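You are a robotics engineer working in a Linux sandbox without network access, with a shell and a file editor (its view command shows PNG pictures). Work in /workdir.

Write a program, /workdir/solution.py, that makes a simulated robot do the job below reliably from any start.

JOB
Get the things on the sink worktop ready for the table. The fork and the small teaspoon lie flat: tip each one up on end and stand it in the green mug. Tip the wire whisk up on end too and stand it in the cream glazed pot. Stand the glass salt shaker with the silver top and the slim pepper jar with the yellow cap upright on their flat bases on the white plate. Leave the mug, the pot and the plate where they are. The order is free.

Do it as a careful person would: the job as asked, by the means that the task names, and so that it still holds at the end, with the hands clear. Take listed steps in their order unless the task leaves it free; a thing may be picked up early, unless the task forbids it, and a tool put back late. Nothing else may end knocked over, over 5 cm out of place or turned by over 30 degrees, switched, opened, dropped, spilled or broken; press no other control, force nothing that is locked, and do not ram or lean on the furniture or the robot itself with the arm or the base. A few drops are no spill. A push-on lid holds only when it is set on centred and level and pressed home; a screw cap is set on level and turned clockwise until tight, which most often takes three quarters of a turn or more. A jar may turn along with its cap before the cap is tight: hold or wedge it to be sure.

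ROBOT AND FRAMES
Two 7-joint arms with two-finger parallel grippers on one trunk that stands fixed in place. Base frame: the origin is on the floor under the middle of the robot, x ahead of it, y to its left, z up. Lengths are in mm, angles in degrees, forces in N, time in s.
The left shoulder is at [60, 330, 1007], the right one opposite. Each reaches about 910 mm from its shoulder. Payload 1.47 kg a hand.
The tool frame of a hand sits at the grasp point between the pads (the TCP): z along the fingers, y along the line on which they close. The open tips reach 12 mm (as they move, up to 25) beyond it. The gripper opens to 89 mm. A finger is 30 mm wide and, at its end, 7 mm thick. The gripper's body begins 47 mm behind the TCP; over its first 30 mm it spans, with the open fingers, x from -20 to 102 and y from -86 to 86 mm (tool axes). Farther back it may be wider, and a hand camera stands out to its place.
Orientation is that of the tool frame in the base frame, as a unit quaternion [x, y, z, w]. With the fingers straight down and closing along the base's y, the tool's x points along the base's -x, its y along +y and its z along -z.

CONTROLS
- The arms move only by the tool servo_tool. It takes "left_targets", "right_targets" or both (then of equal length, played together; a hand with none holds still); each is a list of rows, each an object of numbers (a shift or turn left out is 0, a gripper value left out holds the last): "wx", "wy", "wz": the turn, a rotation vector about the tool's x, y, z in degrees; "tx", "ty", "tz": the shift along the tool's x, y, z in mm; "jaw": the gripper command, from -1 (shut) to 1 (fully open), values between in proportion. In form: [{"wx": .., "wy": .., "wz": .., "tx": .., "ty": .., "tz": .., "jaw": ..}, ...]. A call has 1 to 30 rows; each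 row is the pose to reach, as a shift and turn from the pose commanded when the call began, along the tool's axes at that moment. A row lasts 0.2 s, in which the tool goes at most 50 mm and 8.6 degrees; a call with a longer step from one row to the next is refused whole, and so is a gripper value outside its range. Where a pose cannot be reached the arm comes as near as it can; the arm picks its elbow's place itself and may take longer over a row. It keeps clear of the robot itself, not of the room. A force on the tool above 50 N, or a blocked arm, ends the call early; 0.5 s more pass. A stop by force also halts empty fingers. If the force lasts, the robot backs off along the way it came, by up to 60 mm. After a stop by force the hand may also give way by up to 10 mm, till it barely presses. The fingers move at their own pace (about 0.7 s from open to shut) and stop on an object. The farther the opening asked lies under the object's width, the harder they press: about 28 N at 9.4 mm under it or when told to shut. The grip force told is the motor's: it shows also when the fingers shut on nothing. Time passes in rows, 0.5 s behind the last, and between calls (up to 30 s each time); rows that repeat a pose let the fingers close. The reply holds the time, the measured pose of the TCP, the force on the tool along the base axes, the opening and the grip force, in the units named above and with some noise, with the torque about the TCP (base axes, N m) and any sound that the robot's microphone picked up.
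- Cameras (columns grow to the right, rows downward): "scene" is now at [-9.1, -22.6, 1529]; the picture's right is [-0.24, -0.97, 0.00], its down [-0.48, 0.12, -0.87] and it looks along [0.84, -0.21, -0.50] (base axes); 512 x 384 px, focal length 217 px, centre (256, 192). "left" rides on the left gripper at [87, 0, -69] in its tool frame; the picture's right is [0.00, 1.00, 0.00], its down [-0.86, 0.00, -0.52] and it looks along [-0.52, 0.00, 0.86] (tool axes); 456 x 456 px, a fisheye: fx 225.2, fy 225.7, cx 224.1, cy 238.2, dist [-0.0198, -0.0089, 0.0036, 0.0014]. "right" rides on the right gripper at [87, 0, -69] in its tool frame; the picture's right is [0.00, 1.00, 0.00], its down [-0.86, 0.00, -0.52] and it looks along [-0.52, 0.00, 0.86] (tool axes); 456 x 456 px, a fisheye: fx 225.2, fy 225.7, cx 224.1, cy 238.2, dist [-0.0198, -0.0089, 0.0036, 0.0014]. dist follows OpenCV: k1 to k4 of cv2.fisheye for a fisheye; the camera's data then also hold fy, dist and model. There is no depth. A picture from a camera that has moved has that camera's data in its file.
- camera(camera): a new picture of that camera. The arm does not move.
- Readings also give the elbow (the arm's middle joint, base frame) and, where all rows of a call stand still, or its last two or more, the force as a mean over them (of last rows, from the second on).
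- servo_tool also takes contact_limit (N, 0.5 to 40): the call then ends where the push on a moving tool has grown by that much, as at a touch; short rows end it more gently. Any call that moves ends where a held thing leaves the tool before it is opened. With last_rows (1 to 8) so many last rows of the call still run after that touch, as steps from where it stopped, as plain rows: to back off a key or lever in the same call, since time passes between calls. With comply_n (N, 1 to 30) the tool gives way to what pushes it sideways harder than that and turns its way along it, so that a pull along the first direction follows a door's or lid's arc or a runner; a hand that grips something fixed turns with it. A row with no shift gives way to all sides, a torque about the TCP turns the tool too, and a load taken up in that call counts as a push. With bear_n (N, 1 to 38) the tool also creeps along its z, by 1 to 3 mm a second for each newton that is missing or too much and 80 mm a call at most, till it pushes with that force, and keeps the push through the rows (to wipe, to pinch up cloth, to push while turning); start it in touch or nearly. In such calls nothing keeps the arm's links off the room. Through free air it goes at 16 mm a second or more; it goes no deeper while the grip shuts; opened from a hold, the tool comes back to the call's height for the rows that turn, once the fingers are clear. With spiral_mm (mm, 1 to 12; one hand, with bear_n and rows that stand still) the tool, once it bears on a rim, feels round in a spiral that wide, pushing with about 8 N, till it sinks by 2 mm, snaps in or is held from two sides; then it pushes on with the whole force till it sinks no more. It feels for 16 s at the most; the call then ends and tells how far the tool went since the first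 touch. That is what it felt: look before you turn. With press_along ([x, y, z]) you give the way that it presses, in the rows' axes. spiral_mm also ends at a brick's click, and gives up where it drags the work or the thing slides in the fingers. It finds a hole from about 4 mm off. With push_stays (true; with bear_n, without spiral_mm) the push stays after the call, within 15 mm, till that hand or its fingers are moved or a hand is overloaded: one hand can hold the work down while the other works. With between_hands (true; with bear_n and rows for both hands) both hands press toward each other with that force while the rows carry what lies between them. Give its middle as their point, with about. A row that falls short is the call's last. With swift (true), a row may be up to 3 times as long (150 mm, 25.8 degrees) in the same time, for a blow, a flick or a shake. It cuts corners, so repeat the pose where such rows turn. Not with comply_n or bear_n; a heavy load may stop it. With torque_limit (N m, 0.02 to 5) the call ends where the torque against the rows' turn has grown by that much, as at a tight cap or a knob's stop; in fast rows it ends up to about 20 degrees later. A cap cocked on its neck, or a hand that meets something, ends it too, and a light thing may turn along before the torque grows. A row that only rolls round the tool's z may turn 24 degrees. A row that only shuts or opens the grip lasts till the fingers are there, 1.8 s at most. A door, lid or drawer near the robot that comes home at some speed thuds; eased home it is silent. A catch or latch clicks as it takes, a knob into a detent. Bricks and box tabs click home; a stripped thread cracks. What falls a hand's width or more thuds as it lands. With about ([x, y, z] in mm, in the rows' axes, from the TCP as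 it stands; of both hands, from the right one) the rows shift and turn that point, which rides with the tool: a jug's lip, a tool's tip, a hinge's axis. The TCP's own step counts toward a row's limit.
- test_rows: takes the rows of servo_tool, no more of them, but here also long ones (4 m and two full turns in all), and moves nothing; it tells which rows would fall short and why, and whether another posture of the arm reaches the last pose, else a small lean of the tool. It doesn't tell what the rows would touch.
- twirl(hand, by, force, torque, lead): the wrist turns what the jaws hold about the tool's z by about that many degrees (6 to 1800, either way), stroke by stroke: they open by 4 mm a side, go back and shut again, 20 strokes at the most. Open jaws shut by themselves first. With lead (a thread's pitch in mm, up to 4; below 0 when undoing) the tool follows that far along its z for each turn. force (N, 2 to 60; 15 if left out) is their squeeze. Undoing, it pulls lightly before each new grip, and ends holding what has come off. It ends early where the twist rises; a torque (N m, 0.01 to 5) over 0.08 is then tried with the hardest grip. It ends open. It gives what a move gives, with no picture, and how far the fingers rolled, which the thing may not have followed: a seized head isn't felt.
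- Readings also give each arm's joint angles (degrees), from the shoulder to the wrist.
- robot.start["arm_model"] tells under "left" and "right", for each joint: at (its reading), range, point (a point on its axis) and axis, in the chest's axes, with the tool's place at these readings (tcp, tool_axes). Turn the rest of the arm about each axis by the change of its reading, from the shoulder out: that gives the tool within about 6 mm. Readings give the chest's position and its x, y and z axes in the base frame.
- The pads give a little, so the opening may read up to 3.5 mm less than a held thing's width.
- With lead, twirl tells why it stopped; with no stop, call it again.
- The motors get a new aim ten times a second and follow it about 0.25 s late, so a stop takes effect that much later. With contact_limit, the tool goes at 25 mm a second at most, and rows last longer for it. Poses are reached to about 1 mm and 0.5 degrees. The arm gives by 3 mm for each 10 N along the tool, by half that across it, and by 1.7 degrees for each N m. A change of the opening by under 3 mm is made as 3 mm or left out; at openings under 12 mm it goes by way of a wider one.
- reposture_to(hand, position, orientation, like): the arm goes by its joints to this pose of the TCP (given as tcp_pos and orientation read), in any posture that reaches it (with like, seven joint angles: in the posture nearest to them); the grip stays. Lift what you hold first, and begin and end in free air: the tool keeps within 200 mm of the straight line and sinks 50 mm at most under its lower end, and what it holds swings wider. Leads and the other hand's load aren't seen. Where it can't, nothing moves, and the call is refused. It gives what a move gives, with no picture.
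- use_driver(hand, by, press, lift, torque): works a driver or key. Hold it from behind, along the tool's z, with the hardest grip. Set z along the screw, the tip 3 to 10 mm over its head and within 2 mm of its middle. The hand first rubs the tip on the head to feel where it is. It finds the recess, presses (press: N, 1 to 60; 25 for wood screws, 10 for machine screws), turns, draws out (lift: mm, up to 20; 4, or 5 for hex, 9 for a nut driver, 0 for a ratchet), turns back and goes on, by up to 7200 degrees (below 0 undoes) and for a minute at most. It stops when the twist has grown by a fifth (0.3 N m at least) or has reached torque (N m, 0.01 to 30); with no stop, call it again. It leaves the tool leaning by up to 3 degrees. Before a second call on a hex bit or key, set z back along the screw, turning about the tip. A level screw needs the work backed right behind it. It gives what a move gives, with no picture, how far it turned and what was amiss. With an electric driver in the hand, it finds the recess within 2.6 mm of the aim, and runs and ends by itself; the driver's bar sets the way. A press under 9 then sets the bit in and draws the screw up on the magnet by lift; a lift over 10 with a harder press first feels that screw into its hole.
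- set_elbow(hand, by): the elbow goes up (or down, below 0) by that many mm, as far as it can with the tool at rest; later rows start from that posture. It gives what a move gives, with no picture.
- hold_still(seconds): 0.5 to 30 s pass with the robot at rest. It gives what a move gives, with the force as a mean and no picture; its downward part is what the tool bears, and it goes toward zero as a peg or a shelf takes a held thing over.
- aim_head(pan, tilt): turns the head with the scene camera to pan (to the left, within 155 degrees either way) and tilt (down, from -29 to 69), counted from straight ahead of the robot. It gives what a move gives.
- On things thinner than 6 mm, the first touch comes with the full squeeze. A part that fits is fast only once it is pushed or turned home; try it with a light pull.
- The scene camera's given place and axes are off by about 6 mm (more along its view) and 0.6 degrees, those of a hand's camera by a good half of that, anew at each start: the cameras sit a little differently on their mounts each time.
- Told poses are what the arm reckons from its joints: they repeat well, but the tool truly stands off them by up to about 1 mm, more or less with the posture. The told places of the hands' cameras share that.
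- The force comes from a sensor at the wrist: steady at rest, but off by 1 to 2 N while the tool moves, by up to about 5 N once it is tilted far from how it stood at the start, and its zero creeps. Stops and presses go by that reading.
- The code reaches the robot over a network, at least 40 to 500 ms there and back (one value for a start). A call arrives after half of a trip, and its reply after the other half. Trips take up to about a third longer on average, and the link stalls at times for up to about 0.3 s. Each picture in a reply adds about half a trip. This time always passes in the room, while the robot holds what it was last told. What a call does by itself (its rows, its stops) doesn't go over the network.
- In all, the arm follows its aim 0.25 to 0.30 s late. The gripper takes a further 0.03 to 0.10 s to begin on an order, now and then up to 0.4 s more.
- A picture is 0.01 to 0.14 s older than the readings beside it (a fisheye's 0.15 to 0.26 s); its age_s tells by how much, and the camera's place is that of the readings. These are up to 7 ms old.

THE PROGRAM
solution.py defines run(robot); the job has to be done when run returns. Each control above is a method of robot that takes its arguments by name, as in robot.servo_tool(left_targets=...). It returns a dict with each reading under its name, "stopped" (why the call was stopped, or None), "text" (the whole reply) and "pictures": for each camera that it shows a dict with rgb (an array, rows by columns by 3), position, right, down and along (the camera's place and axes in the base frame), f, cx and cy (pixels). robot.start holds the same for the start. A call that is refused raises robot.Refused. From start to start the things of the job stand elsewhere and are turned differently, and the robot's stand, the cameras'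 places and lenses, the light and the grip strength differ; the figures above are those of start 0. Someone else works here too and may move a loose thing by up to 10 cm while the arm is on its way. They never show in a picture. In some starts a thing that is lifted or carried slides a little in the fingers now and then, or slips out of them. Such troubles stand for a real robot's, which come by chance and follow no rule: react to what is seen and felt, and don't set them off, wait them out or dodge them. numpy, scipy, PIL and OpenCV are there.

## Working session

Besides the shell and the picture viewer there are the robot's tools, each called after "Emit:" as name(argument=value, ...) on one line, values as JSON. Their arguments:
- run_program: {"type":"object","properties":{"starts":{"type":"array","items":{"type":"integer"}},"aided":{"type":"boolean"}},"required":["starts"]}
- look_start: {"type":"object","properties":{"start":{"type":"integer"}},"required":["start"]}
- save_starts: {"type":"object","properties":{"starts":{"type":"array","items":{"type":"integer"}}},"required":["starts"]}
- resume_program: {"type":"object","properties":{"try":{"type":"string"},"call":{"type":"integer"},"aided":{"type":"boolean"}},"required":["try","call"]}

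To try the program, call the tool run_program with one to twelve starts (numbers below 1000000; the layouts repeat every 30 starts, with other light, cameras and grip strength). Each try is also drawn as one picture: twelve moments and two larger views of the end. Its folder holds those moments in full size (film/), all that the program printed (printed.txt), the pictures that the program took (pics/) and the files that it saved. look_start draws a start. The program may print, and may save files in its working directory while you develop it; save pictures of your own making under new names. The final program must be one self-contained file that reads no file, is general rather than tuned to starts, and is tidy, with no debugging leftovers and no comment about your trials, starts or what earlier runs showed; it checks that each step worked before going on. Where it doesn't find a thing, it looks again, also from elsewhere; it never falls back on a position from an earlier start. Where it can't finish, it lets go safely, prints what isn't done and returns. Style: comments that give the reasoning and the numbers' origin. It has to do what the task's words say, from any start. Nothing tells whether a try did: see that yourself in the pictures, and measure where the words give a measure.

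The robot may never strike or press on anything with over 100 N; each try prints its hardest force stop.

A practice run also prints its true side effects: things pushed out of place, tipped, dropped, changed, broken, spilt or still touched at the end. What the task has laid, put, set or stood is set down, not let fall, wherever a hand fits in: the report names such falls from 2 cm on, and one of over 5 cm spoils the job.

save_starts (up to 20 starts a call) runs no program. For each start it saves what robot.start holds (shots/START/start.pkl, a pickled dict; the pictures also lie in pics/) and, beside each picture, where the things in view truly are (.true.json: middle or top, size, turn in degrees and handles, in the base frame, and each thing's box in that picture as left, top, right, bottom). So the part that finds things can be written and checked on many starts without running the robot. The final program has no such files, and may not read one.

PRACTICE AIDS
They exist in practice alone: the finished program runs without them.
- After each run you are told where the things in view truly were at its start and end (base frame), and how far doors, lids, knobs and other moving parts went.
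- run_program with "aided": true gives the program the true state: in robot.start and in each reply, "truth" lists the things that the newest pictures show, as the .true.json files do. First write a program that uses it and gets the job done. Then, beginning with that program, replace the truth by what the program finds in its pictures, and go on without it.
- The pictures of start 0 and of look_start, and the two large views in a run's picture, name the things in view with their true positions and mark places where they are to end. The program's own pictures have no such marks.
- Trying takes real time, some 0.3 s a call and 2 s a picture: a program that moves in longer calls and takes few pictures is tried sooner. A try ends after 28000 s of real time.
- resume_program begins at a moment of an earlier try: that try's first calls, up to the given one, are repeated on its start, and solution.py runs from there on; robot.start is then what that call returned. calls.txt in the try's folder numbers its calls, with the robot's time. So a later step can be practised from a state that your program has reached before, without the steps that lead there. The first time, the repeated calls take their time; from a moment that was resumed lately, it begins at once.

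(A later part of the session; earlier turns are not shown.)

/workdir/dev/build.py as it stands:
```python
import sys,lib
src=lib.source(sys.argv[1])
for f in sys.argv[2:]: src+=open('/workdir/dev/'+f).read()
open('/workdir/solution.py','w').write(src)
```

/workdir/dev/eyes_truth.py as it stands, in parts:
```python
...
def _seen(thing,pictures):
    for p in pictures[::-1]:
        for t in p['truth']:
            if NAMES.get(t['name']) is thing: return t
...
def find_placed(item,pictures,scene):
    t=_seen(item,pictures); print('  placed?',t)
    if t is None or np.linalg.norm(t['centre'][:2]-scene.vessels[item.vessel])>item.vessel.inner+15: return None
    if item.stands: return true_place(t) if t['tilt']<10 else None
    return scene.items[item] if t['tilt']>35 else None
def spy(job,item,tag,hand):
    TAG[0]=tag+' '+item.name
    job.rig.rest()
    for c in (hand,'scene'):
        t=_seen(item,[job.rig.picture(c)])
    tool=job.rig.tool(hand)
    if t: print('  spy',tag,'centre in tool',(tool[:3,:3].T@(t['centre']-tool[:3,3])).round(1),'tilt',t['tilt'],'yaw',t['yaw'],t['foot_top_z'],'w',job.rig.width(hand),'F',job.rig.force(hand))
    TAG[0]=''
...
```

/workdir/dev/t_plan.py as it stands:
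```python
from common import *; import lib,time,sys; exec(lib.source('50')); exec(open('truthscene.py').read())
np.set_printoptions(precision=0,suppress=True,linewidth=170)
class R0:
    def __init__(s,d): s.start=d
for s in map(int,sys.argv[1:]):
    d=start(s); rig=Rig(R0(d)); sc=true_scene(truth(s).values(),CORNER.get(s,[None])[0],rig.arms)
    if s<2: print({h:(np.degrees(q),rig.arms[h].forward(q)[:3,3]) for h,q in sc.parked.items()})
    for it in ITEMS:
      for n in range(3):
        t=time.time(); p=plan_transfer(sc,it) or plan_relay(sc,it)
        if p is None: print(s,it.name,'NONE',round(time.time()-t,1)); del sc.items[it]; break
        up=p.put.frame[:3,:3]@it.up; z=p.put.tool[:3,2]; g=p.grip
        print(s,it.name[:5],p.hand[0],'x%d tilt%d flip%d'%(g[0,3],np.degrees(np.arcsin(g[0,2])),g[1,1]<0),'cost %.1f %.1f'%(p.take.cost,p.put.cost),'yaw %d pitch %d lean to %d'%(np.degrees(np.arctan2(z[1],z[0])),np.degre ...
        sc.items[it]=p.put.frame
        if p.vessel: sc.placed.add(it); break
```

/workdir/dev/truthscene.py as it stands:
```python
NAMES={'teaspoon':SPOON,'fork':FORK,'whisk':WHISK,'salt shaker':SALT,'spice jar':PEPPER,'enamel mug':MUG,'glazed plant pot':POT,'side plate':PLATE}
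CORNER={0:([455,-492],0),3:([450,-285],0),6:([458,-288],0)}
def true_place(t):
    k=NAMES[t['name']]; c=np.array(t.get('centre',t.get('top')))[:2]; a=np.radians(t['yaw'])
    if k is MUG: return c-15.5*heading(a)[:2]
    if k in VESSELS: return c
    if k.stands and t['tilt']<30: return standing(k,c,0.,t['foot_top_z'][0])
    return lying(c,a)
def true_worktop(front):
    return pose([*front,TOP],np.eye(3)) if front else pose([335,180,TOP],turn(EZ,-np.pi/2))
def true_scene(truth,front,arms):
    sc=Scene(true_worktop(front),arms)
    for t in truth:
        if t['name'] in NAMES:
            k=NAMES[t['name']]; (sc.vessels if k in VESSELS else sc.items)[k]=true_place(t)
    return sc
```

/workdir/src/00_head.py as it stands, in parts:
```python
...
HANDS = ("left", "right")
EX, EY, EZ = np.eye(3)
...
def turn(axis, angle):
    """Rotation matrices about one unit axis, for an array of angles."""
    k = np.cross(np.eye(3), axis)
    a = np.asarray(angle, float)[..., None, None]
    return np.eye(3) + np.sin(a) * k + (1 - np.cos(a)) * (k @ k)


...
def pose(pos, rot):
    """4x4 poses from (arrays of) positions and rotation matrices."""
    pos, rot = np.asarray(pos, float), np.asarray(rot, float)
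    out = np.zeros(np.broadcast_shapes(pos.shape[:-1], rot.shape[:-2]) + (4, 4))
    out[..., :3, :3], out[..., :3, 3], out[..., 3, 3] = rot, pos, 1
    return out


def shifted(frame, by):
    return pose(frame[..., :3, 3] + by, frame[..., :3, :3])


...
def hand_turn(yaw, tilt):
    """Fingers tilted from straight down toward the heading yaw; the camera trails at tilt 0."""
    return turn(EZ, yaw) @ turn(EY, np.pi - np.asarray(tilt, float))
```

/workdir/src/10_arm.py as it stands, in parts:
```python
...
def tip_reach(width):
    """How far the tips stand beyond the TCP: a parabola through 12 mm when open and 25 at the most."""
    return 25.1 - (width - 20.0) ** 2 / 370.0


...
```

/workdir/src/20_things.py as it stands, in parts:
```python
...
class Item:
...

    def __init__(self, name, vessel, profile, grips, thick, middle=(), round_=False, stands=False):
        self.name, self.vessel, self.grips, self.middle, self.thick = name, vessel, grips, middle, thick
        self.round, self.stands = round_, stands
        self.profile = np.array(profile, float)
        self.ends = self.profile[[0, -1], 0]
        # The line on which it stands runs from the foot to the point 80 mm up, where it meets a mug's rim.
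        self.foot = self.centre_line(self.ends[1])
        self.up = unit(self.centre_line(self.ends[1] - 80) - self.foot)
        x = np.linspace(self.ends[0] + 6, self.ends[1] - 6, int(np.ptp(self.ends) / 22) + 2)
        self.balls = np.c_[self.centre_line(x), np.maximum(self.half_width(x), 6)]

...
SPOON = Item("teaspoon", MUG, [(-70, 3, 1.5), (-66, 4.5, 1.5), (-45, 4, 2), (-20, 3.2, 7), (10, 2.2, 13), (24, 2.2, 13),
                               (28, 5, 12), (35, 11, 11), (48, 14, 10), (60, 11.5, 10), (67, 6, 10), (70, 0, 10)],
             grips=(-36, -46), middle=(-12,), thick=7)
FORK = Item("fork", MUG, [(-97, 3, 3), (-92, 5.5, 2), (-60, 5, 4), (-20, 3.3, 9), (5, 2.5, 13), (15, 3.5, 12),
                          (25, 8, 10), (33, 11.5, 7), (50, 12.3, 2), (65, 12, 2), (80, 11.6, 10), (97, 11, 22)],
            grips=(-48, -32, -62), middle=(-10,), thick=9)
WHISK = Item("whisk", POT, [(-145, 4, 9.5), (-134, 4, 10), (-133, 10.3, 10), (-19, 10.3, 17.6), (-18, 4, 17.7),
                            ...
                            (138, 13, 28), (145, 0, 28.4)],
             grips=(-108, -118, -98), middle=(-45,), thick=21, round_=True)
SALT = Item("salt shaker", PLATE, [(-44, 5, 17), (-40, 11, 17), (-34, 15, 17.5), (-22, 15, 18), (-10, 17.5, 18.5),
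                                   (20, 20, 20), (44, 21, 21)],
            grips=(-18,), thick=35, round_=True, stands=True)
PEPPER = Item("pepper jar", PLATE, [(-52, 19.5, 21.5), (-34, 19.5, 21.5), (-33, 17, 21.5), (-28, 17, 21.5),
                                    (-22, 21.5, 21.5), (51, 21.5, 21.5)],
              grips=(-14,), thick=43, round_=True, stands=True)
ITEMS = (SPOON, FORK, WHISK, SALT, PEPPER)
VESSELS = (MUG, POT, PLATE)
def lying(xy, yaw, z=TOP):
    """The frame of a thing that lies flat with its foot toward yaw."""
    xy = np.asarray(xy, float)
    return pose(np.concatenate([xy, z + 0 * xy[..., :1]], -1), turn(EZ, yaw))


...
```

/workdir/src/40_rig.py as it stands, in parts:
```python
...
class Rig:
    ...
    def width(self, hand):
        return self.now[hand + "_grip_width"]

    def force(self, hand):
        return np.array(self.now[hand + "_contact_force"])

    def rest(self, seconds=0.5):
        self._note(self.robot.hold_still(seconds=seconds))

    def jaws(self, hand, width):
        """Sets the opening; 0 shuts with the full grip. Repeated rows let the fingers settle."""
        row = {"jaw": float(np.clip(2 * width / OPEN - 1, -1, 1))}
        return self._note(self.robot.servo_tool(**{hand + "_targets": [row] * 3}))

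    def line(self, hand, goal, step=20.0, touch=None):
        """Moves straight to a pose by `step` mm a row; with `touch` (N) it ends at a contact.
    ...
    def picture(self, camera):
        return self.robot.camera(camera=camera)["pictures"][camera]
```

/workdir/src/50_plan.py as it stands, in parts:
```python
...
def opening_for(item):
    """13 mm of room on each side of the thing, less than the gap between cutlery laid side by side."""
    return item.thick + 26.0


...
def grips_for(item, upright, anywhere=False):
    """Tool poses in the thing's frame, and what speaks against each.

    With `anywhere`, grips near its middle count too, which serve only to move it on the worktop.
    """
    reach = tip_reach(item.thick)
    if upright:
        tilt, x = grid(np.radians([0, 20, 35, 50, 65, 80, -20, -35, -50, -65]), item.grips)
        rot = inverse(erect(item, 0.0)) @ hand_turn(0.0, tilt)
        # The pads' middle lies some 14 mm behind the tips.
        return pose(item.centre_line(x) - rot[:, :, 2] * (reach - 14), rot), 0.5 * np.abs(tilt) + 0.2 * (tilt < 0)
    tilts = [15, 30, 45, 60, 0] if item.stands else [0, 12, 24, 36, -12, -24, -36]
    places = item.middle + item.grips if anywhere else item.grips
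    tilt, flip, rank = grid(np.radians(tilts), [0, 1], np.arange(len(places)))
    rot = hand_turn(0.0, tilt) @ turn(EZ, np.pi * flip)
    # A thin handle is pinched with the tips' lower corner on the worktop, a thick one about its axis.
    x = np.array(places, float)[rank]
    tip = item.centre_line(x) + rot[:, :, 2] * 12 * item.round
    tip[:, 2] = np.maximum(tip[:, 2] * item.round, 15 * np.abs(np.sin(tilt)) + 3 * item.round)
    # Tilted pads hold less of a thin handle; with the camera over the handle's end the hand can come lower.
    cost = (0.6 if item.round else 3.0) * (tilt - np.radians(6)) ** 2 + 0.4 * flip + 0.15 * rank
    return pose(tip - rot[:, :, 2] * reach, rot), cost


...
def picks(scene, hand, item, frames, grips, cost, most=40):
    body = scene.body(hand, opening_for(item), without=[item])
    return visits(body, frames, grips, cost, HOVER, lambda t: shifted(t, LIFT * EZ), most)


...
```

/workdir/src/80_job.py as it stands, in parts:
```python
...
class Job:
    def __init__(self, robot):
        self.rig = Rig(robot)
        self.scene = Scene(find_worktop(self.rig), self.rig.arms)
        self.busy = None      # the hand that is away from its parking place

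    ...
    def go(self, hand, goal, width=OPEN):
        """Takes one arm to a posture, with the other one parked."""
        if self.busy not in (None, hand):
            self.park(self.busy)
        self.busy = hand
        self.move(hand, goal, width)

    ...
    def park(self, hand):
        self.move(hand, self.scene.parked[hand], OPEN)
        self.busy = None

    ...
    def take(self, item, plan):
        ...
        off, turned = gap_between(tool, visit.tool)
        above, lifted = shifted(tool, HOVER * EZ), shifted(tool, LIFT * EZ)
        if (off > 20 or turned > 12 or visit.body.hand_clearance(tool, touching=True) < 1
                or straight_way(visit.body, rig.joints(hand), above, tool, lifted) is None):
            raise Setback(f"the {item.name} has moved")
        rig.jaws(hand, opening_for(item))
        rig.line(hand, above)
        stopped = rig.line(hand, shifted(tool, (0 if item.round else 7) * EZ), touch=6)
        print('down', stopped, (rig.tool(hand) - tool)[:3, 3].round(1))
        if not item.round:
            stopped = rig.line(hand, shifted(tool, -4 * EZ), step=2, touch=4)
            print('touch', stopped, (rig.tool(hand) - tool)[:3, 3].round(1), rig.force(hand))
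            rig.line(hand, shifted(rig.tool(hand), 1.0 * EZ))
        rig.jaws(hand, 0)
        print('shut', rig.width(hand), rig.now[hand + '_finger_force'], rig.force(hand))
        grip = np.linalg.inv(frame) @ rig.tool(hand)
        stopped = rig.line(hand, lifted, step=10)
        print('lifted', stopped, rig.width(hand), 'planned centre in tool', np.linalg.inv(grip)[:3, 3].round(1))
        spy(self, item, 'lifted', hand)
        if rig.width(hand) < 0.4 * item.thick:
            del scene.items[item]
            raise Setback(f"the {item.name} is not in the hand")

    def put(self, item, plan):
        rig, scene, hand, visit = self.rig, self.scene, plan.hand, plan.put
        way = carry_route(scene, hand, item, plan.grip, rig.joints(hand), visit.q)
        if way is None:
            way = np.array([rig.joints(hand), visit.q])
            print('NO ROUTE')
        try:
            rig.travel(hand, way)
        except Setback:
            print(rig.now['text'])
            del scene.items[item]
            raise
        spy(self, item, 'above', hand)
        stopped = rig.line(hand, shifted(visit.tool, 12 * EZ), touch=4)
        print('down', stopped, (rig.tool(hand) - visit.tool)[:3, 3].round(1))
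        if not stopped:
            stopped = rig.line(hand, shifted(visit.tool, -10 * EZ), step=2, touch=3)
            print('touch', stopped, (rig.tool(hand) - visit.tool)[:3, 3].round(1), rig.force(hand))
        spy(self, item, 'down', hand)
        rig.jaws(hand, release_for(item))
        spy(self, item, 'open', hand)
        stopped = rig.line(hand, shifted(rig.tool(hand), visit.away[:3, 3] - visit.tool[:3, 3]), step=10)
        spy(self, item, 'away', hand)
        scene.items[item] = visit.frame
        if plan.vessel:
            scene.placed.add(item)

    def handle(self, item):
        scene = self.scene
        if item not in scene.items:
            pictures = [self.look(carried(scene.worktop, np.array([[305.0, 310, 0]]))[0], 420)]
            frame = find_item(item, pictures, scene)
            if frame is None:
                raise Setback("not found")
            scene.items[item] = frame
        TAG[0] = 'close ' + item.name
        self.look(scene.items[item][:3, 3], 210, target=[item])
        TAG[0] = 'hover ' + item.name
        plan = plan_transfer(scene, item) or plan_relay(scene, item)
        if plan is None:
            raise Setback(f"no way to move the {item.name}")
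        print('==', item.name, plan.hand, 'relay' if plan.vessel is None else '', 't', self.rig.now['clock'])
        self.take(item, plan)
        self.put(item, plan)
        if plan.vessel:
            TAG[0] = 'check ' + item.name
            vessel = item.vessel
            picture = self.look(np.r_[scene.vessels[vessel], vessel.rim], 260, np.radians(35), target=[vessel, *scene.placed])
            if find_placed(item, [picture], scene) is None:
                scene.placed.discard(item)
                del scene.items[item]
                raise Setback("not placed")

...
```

View /workdir/pics/a.png

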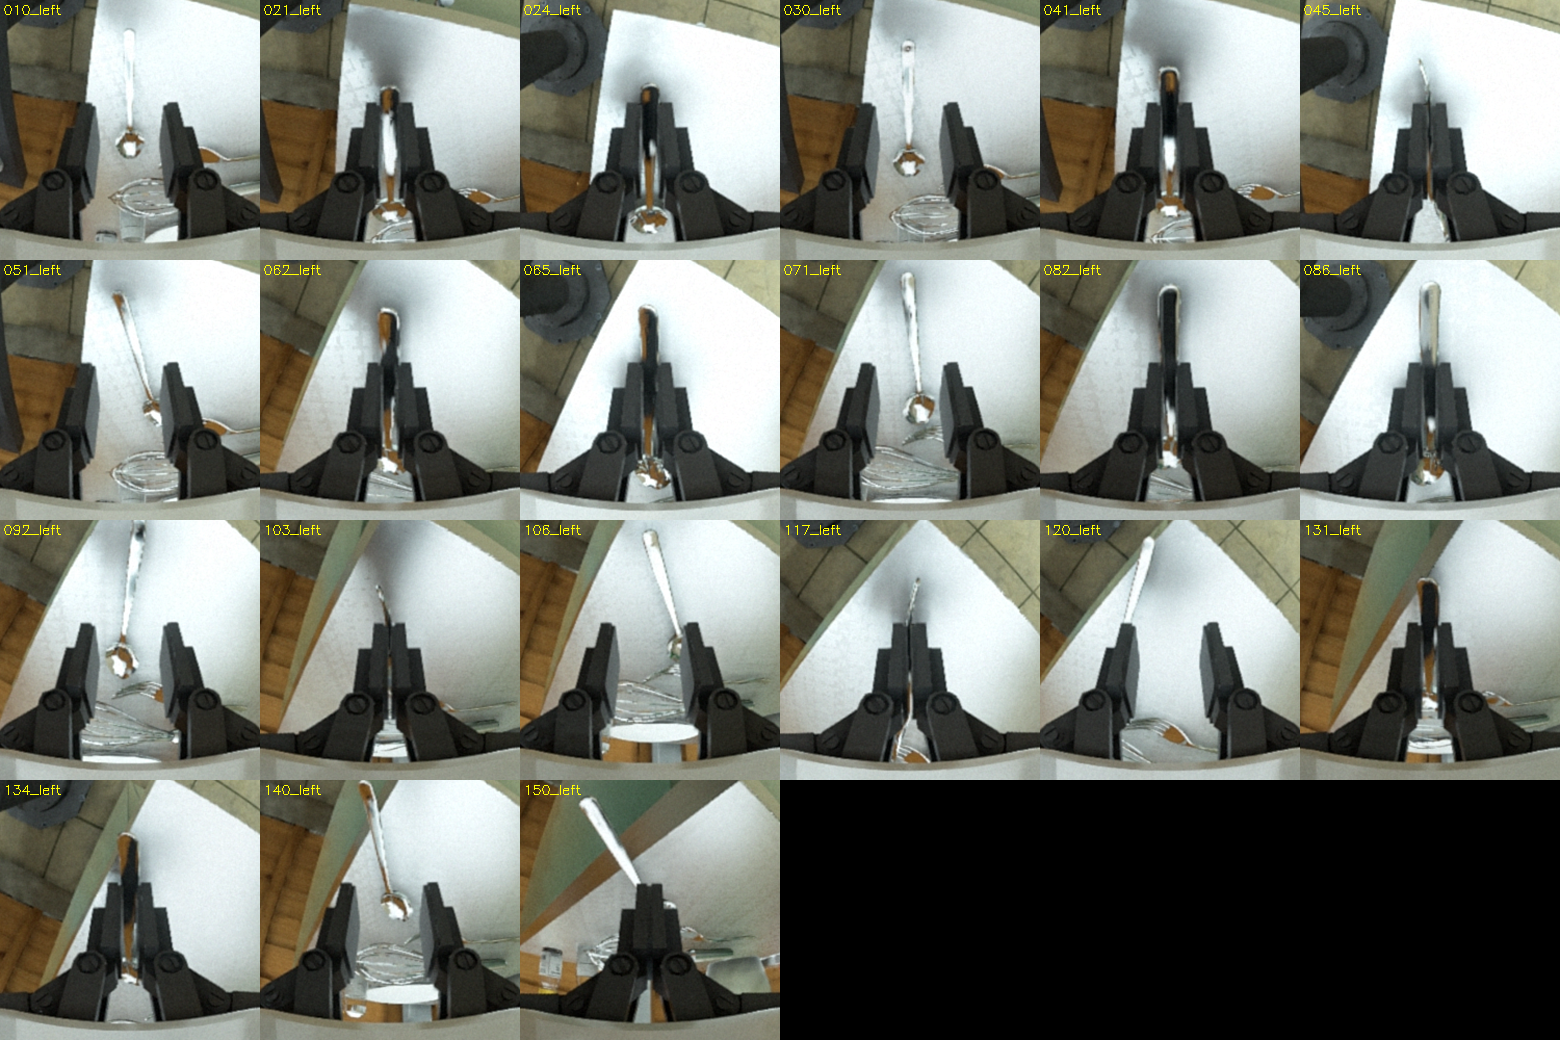

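```bash
cd /workdir && cat > dev/exp_pinch.py <<'E'
def run(robot):
    np.set_printoptions(precision=1,suppress=True)
    job=Job(robot); rig,scene=job.rig,job.scene
    for h in HANDS[::-1]: job.park(h)
    for t in rig.picture('scene')['truth']:
        if t['name'] in NAMES:
            k=NAMES[t['name']]; (scene.vessels if k in VESSELS else scene.items)[k]=true_place(t)
    hand='left'; rng=np.random.default_rng(0)
    item=SPOON; home=None
    for n,(x,tilt) in enumerate([(48,0),(48,12),(48,-12),(44,24),(44,-24),(-46,0),(-46,0),(-46,0),(-40,0),(-52,0),(-30,0),(-30,0),(-46,-8),(10,0),(10,0)]):
        a=np.radians(tilt); rot=hand_turn(0.,a); th=28 if x>30 else 8
        grip=pose(np.array([x,0,15*abs(np.sin(a))])-rot[:,2]*tip_reach(th),rot)
        if n==0:
            v=picks(scene,hand,item,scene.items[item][None],grip[None],0.)[0][0]; job.go(hand,v.q,opening_for(item)); home=scene.items[item]
        rig.rest(); t=_seen(item,[rig.picture(hand)]); frame=true_place(t); t0=t['tilt']
        tool=frame@lying(rng.normal(size=2)*1.5,rng.normal()*.02)@grip
        rig.jaws(hand,th+26); rig.line(hand,shifted(tool,25*EZ)); rig.line(hand,shifted(tool,6*EZ),touch=6)
        rig.line(hand,shifted(tool,-4*EZ),step=2,touch=4)
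        rig.line(hand,shifted(rig.tool(hand),(1.5 if x>0 else -0.7)*EZ))
        rig.jaws(hand,0); w=rig.width(hand)
        def state():
            rig.rest(); t=_seen(item,[rig.picture(hand)]); T=rig.tool(hand)
            return 'w %.1f %s tilt %d'%(rig.width(hand),T[:3,:3].T@(t['centre']-T[:3,3]),t['tilt'])
        rig.line(hand,shifted(tool,15*EZ),step=10); rig.rest(4); out='x%d tilt%d (was %d) w %.1f | %s'%(x,tilt,t0,w,state())
        if rig.width(hand)>1:
            R=turn(frame[:3,1],np.radians(-40 if x>0 else 40)); up=pose(tool[:3,3]+110*EZ,R@tool[:3,:3])
            rig.line(hand,shifted(tool,30*EZ)); rig.line(hand,up); out+=' | '+state()
            rig.line(hand,shifted(home@grip,30*EZ)); out+=' | '+state(); rig.line(hand,shifted(home@grip,2*EZ),touch=3)
        print(out)
        rig.jaws(hand,th+26); rig.line(hand,shifted(rig.tool(hand),50*EZ))
E
python3 dev/build.py 80 truthscene.py eyes_truth.py exp_pinch.py
```

```text
(no output)
```

Emit:
run_program(starts=[23], aided=true)

```text
start 23: the program ran to its end; ended at 295 s after 219 calls; force stops 0; side effects: none; picture: runs/011_start23/film.png
truly, at the start (base frame, mm): teaspoon middle [435.0, 114.0, 917.0], turned -24.0 degrees; enamel mug middle [862.0, 88.0, 950.0], turned 89.0 degrees; fork middle [681.0, 81.0, 921.0], turned 113.0 degrees; whisk middle [540.0, -103.0, 937.0], turned -180.0 degrees; glazed plant pot middle [867.0, -308.0, 1017.0], turned -157.0 degrees; spice jar middle [409.0, -333.0, 960.0], turned -55.0 degrees; side plate top [590.0, -293.0, 916.0], turned 90.0 degrees; salt shaker middle [396.0, -191.0, 954.0], turned 19.0 degrees; lid middle [409.0, -333.0, 1004.0], turned -55.0 degrees
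truly, at the end (base frame, mm): teaspoon middle [435.0, 114.0, 917.0], turned -24.0 degrees; enamel mug middle [862.0, 88.0, 950.0], turned 89.0 degrees; fork middle [681.0, 81.0, 921.0], turned 113.0 degrees; whisk middle [540.0, -103.0, 937.0], turned -180.0 degrees; glazed plant pot middle [867.0, -308.0, 1017.0], turned -157.0 degrees; spice jar middle [409.0, -333.0, 960.0], turned -55.0 degrees; side plate top [590.0, -293.0, 916.0], turned 90.0 degrees; salt shaker middle [396.0, -191.0, 954.0], turned 19.0 degrees; lid middle [409.0, -333.0, 1004.0], turned -55.0 degrees
x48 tilt0 (was 0) w 0.0 | w 0.0 [ 48.6   0.3 353.1] tilt 0
x48 tilt12 (was 0) w 0.0 | w 0.0 [ 47.7   0.6 358.5] tilt 0
x48 tilt-12 (was 0) w 0.0 | w 0.0 [ 47.5   0.  361.5] tilt 0
x44 tilt24 (was 0) w 0.0 | w 0.0 [ 46.4  -0.  366. ] tilt 0
x44 tilt-24 (was 0) w 0.0 | w 0.0 [ 45.1   1.4 367.5] tilt 0
x-46 tilt0 (was 0) w 0.0 | w 0.0 [ 42.1   1.7 372.6] tilt 0
x-46 tilt0 (was 0) w 0.0 | w 0.0 [ 40.1   2.5 375.2] tilt 0
x-46 tilt0 (was 0) w 0.0 | w 0.0 [ 37.3   3.1 379.4] tilt 0
x-40 tilt0 (was 0) w 0.0 | w 0.0 [ 34.    2.3 383. ] tilt 0
x-52 tilt0 (was 0) w 0.0 | w 0.0 [ 31.    3.9 386.6] tilt 0
x-30 tilt0 (was 0) w 0.0 | w 0.0 [ 30.7   3.9 389.6] tilt 0
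x-30 tilt0 (was 0) w 0.0 | w 0.0 [ 29.4   5.6 393. ] tilt 0
x-46 tilt-8 (was 0) w 0.0 | w 0.0 [ 25.8   5.9 396.2] tilt 0
x10 tilt0 (was 0) w 0.0 | w 0.0 [ 23.7   5.3 398.1] tilt 0
x10 tilt0 (was 0) w 0.0 | w 0.0 [ 21.7   4.8 400.6] tilt 0
```

```bash
cd /workdir && sed -i 's/rng.normal()\*.02)@grip/rng.normal()*.02,0.)@grip/' dev/exp_pinch.py && python3 dev/build.py 80 truthscene.py eyes_truth.py exp_pinch.py
```

```text
(no output)
```

Emit:
run_program(starts=[23], aided=true)

```text
start 23: the program ran to its end; ended at 473 s after 330 calls; force stops 0; side effects: none; picture: runs/012_start23/film.png
truly, at the start (base frame, mm): teaspoon middle [435.0, 114.0, 917.0], turned -24.0 degrees; enamel mug middle [862.0, 88.0, 950.0], turned 89.0 degrees; fork middle [681.0, 81.0, 921.0], turned 113.0 degrees; whisk middle [540.0, -103.0, 937.0], turned -180.0 degrees; glazed plant pot middle [867.0, -308.0, 1017.0], turned -157.0 degrees; spice jar middle [409.0, -333.0, 960.0], turned -55.0 degrees; side plate top [590.0, -293.0, 916.0], turned 90.0 degrees; salt shaker middle [396.0, -191.0, 954.0], turned 19.0 degrees; lid middle [409.0, -333.0, 1004.0], turned -55.0 degrees
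truly, at the end (base frame, mm): teaspoon middle [435.0, 113.0, 917.0], turned -25.0 degrees; enamel mug middle [862.0, 88.0, 950.0], turned 89.0 degrees; fork middle [681.0, 81.0, 921.0], turned 113.0 degrees; whisk middle [540.0, -103.0, 937.0], turned -180.0 degrees; glazed plant pot middle [867.0, -308.0, 1017.0], turned -157.0 degrees; spice jar middle [409.0, -333.0, 960.0], turned -55.0 degrees; side plate top [590.0, -293.0, 916.0], turned 90.0 degrees; salt shaker middle [396.0, -191.0, 954.0], turned 19.0 degrees; lid middle [409.0, -333.0, 1004.0], turned -55.0 degrees; side plate middle [590.0, -293.0, 920.0], turned 90.0 degrees
truly, parts that move: sink unit cupboard door turns from 0 (shut) to 94 (open) degrees: 0 at the start, 0 to 0 on the way, 0 at the end
x48 tilt0 (was 0) w 28.5 | w 28.5 [49.7  0.6 17.7] tilt 2 | w 28.5 [49.6 -0.1 18.1] tilt 40 | w 28.5 [49.6  0.4 18.2] tilt 1
x48 tilt12 (was 18) w 28.1 | w 28.1 [46.2  1.3 10.8] tilt 19 | w 28.1 [46.9  1.6 11.2] tilt 43 | w 27.8 [46.9  1.3 11.3] tilt 19
x48 tilt-12 (was 13) w 10.0 | w 9.6 [52.5 11.4 22.8] tilt 80 | w 9.6 [52.6 11.2 22.5] tilt 74 | w 9.6 [52.8 10.7 22.2] tilt 80
x44 tilt24 (was 18) w 9.2 | w 9.2 [32.5 11.8  6.7] tilt 82 | w 9.2 [32.  11.4  6.8] tilt 96 | w 9.2 [31.9 11.2  6.6] tilt 82
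x44 tilt-24 (was 13) w 10.7 | w 3.0 [34.  16.8 51.1] tilt 39 | w 3.0 [32.9 16.  51.6] tilt 50 | w 3.0 [32.8 16.4 51.9] tilt 40
x-46 tilt0 (was 13) w 8.9 | w 0.0 [-44.5 -10.9  30.8] tilt 13
x-46 tilt0 (was 13) w 8.5 | w 3.7 [-44.6  -1.1  18.6] tilt 88 | w 3.7 [-43.2  -1.8  18. ] tilt 92 | w 3.7 [-43.1  -1.2  18.1] tilt 86
x-46 tilt0 (was 13) w 8.9 | w 3.7 [-43.7  -1.9  18.6] tilt 87 | w 3.7 [-43.8  -1.8  18.4] tilt 92 | w 3.7 [-43.8  -1.7  19. ] tilt 87
x-40 tilt0 (was 18) w 8.5 | w 3.0 [-38.2   2.4  17.7] tilt 94 | w 3.0 [-37.9   2.5  18.4] tilt 99 | w 3.0 [-37.9   2.4  18.3] tilt 94
x-52 tilt0 (was 18) w 8.5 | w 4.1 [-51.9  -2.8  14. ] tilt 92 | w 4.1 [-51.4  -2.6  13.6] tilt 93 | w 4.1 [-52.   -2.   14.4] tilt 91
x-30 tilt0 (was 0) w 8.9 | w 8.9 [-31.8   0.6  18.1] tilt 0 | w 8.9 [-31.3   0.6  19. ] tilt 40 | w 8.9 [-31.9   0.6  18. ] tilt 0
x-30 tilt0 (was 0) w 8.9 | w 8.9 [-29.9  -0.4  18. ] tilt 0 | w 8.9 [-29.   -0.3  17.8] tilt 40 | w 8.9 [-29.   -0.2  17.8] tilt 0
x-46 tilt-8 (was 0) w 8.5 | w 8.5 [-44.9  -0.   14.2] tilt 1 | w 8.5 [-44.6  -1.   15.9] tilt 43 | w 8.5 [-45.2   0.1  16.5] tilt 4
x10 tilt0 (was 0) w 6.3 | w 6.3 [ 9.1 -0.3 19. ] tilt 7 | w 6.3 [10.  -0.4 18.7] tilt 40 | w 6.3 [ 9.6 -0.5 18.8] tilt 7
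x10 tilt0 (was 0) w 6.3 | w 6.3 [ 9.   0.1 18.7] tilt 5 | w 6.3 [10.   0.2 18.9] tilt 40 | w 6.3 [ 9.7 -0.  19.1] tilt 5
```

```bash
cd /workdir && python3 - <<'E'
p='src/20_things.py'; s=open(p).read()
s=s.replace('grips=(-36, -46), middle=(-12,), thick=7)','grips=(-30, -37), tilts=(0, 8, -8), middle=(8,), thick=8)').replace('grips=(-48, -32, -62), middle=(-10,), thick=9)','grips=(-30, -45, -60), tilts=(0, 12, 24, -12), middle=(-5,), thick=10)').replace('grips=(-108, -118, -98), middle=(-45,), thick=21,','grips=(-108, -118, -98), tilts=(0, 12, 24, 36, -12, -24), middle=(-45,), thick=21,')
s=s.replace('grips=(-18,), thick=35,','grips=(-12,), tilts=(15, 30, 45, 60, 0), thick=36,').replace('grips=(-14,), thick=43,','grips=(-12,), tilts=(15, 30, 45, 60, 0), thick=43,')
s=s.replace('def __init__(self, name, vessel, profile, grips, thick, middle=(), round_=False, stands=False):\n        self.name, self.vessel, self.grips, self.middle, self.thick = name, vessel, grips, middle, thick\n','def __init__(self, name, vessel, profile, grips, tilts, thick, middle=(), round_=False, stands=False):\n        self.name, self.vessel, self.thick = name, vessel, thick\n        self.grips, self.tilts, self.middle = grips, tilts, middle\n')
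open(p,'w').write(s)
p='src/50_plan.py'; s=open(p).read()
s=s.replace('''    tilts = [15, 30, 45, 60, 0] if item.stands else [0, 12, 24, 36, -12, -24, -36]
    places = item.middle + item.grips if anywhere else item.grips
''','''    places, tilts = (item.middle, range(-36, 37, 12)) if anywhere and item.middle else (item.grips, item.tilts)
''')
s=s.replace("cost = (0.6 if item.round else 3.0) * (tilt - np.radians(6)) ** 2 + 0.4 * flip + 0.15 * rank","cost = 0.4 * (tilt / np.radians(np.abs(tilts).max())) ** 2 + 0.4 * flip + 0.2 * rank")
open(p,'w').write(s)
p='src/80_job.py'; s=open(p).read()
s=s.replace("rig.line(hand, shifted(rig.tool(hand), 1.0 * EZ))","rig.line(hand, shifted(rig.tool(hand), -0.7 * EZ))")
s=s.replace("""            print('touch', stopped, (rig.tool(hand) - tool)[:3, 3].round(1), rig.force(hand))
""","""            print('touch', bool(stopped), (rig.tool(hand) - tool)[:3, 3].round(1), rig.force(hand))
""").replace("print('touch', stopped,","print('touch', bool(stopped),").replace("        print('down', stopped, (rig.tool(hand) - tool)[:3, 3].round(1))\n","        if stopped: print('down', stopped, (rig.tool(hand) - tool)[:3, 3].round(1))\n").replace("        print('down', stopped, (rig.tool(hand) - visit.tool)[:3, 3].round(1))\n","        if stopped: print('down', stopped, (rig.tool(hand) - visit.tool)[:3, 3].round(1))\n")
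s=s.replace("        spy(self, item, 'down', hand)\n","").replace("        spy(self, item, 'open', hand)\n","").replace("        spy(self, item, 'away', hand)\n","")
s=s.replace("np.linalg.inv(grip)[:3, 3].round(1))","np.linalg.inv(grip)[:3, :3] @ [0, 0, item.profile[:, 2].max() / (1 if item.round else 2)] + np.linalg.inv(grip)[:3, 3])")
s=s.replace("def run(robot):\n","def run(robot):\n    np.set_printoptions(precision=1, suppress=True)\n")
s=s.replace("'t', self.rig.now['clock'])","'t', self.rig.now['clock'], 'up', (plan.put.frame[:3, :3] @ item.up) * 100, 'tool z', plan.put.tool[:3, 2] * 100)")
open(p,'w').write(s)
p='dev/eyes_truth.py'; s=open(p).read()
s=s.replace("print('  placed?',t)","print('  placed?',t and (t['centre'],t['tilt'],t['yaw']))")
open(p,'w').write(s)
E
cd dev; (OMP_NUM_THREADS=1 python3 t_plan.py $(seq 0 14) > /tmp/a.txt 2>&1 & OMP_NUM_THREADS=1 python3 t_plan.py $(seq 15 29) > /tmp/b.txt 2>&1; wait); cat /tmp/a.txt /tmp/b.txt | grep -E "teasp|NONE|RELAY|Error"; cd ..; python3 dev/build.py 80 truthscene.py eyes_truth.py
```

```text
0 teasp r x-37 tilt0 flip0 cost 0.6 0.3 yaw -45 pitch 19 lean to -45 1.6s 
1 teasp l x-37 tilt0 flip0 cost 0.5 0.5 yaw -43 pitch 16 lean to -75 1.5s 
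2 teasp r x-37 tilt0 flip0 cost 0.3 0.2 yaw 45 pitch 19 lean to 44 1.7s 
3 teasp l x-37 tilt0 flip0 cost 0.3 0.2 yaw -120 pitch 19 lean to -120 2.1s 
4 teasp l x-37 tilt0 flip0 cost 0.2 0.2 yaw -14 pitch 19 lean to -15 1.6s 
5 teasp l x-37 tilt0 flip0 cost 0.7 0.5 yaw -43 pitch 16 lean to -75 1.4s 
6 teasp r x-37 tilt0 flip0 cost 0.3 0.2 yaw 104 pitch 19 lean to 104 2.3s 
7 teasp r x-37 tilt0 flip0 cost 0.3 0.7 yaw 58 pitch 9 lean to 119 1.7s 
8 teasp l x-37 tilt0 flip0 cost 0.3 0.2 yaw -14 pitch 19 lean to -15 1.6s 
9 teasp l x-33 tilt-8 flip0 cost 0.7 0.3 yaw -14 pitch 11 lean to -15 1.4s 
10 teasp l x-37 tilt0 flip0 cost 0.2 0.2 yaw -14 pitch 19 lean to -15 1.5s 
11 teasp l x-37 tilt0 flip0 cost 0.2 0.7 yaw -1 pitch 9 lean to 59 1.5s 
12 teasp l x-37 tilt0 flip0 cost 0.3 0.6 yaw -28 pitch 9 lean to -90 1.5s 
13 teasp l x-37 tilt0 flip0 cost 0.2 0.2 yaw -14 pitch 19 lean to -15 1.5s 
13 whisk r x-42 tilt-11 flip0 cost 0.1 0.3 yaw -29 pitch 78 lean to -29 2.9s RELAY [ 590. -295.]
14 teasp l x-37 tilt0 flip0 cost 0.2 0.2 yaw -29 pitch 19 lean to -30 1.6s 
15 teasp l x-37 tilt0 flip0 cost 0.2 0.4 yaw -14 pitch 19 lean to -15 1.4s 
16 teasp r x-37 tilt0 flip0 cost 1.0 0.2 yaw 29 pitch 19 lean to 29 1.7s 
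16 whisk r x-42 tilt-11 flip0 cost 0.1 0.3 yaw -29 pitch 78 lean to -29 3.0s RELAY [535.  35.]
17 teasp l x-37 tilt0 flip0 cost 0.4 0.1 yaw -14 pitch 19 lean to -15 1.5s 
18 teasp l x-37 tilt0 flip0 cost 0.6 0.8 yaw -58 pitch 9 lean to -119 1.5s 
19 teasp l x-37 tilt0 flip0 cost 0.8 0.2 yaw -29 pitch 19 lean to -30 1.5s 
20 teasp l x-33 tilt-8 flip0 cost 0.6 0.4 yaw -14 pitch 11 lean to -15 1.2s 
21 teasp l x-37 tilt0 flip0 cost 0.3 0.2 yaw -14 pitch 19 lean to -15 1.6s 
22 teasp l x-37 tilt0 flip0 cost 0.2 0.6 yaw -28 pitch 9 lean to -90 1.4s 
23 teasp l x-37 tilt0 flip0 cost 0.8 0.2 yaw -29 pitch 19 lean to -30 1.5s 
24 teasp l x-37 tilt0 flip0 cost 0.2 0.2 yaw -59 pitch 19 lean to -59 1.5s 
25 teasp l x-37 tilt0 flip0 cost 0.2 0.9 yaw -1 pitch 9 lean to 59 1.4s 
26 teasp l x13 tilt-11 flip0 cost 0.1 0.8 yaw 30 pitch 78 lean to 30 2.2s RELAY [645.  90.]
26 teasp l x-37 tilt0 flip0 cost 0.2 0.6 yaw -28 pitch 9 lean to -90 1.4s 
27 teasp l x-37 tilt0 flip0 cost 0.2 0.6 yaw -1 pitch 16 lean to 29 1.5s 
27 whisk l x-45 tilt0 flip0 cost 0.0 0.3 yaw 150 pitch 90 lean to -29 3.4s RELAY [535.  35.]
28 teasp l x-37 tilt0 flip0 cost 0.3 0.9 yaw -43 pitch 9 lean to -105 1.5s 
29 teasp l x-37 tilt0 flip0 cost 0.3 0.3 yaw 45 pitch 19 lean to 44 1.8s 
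```

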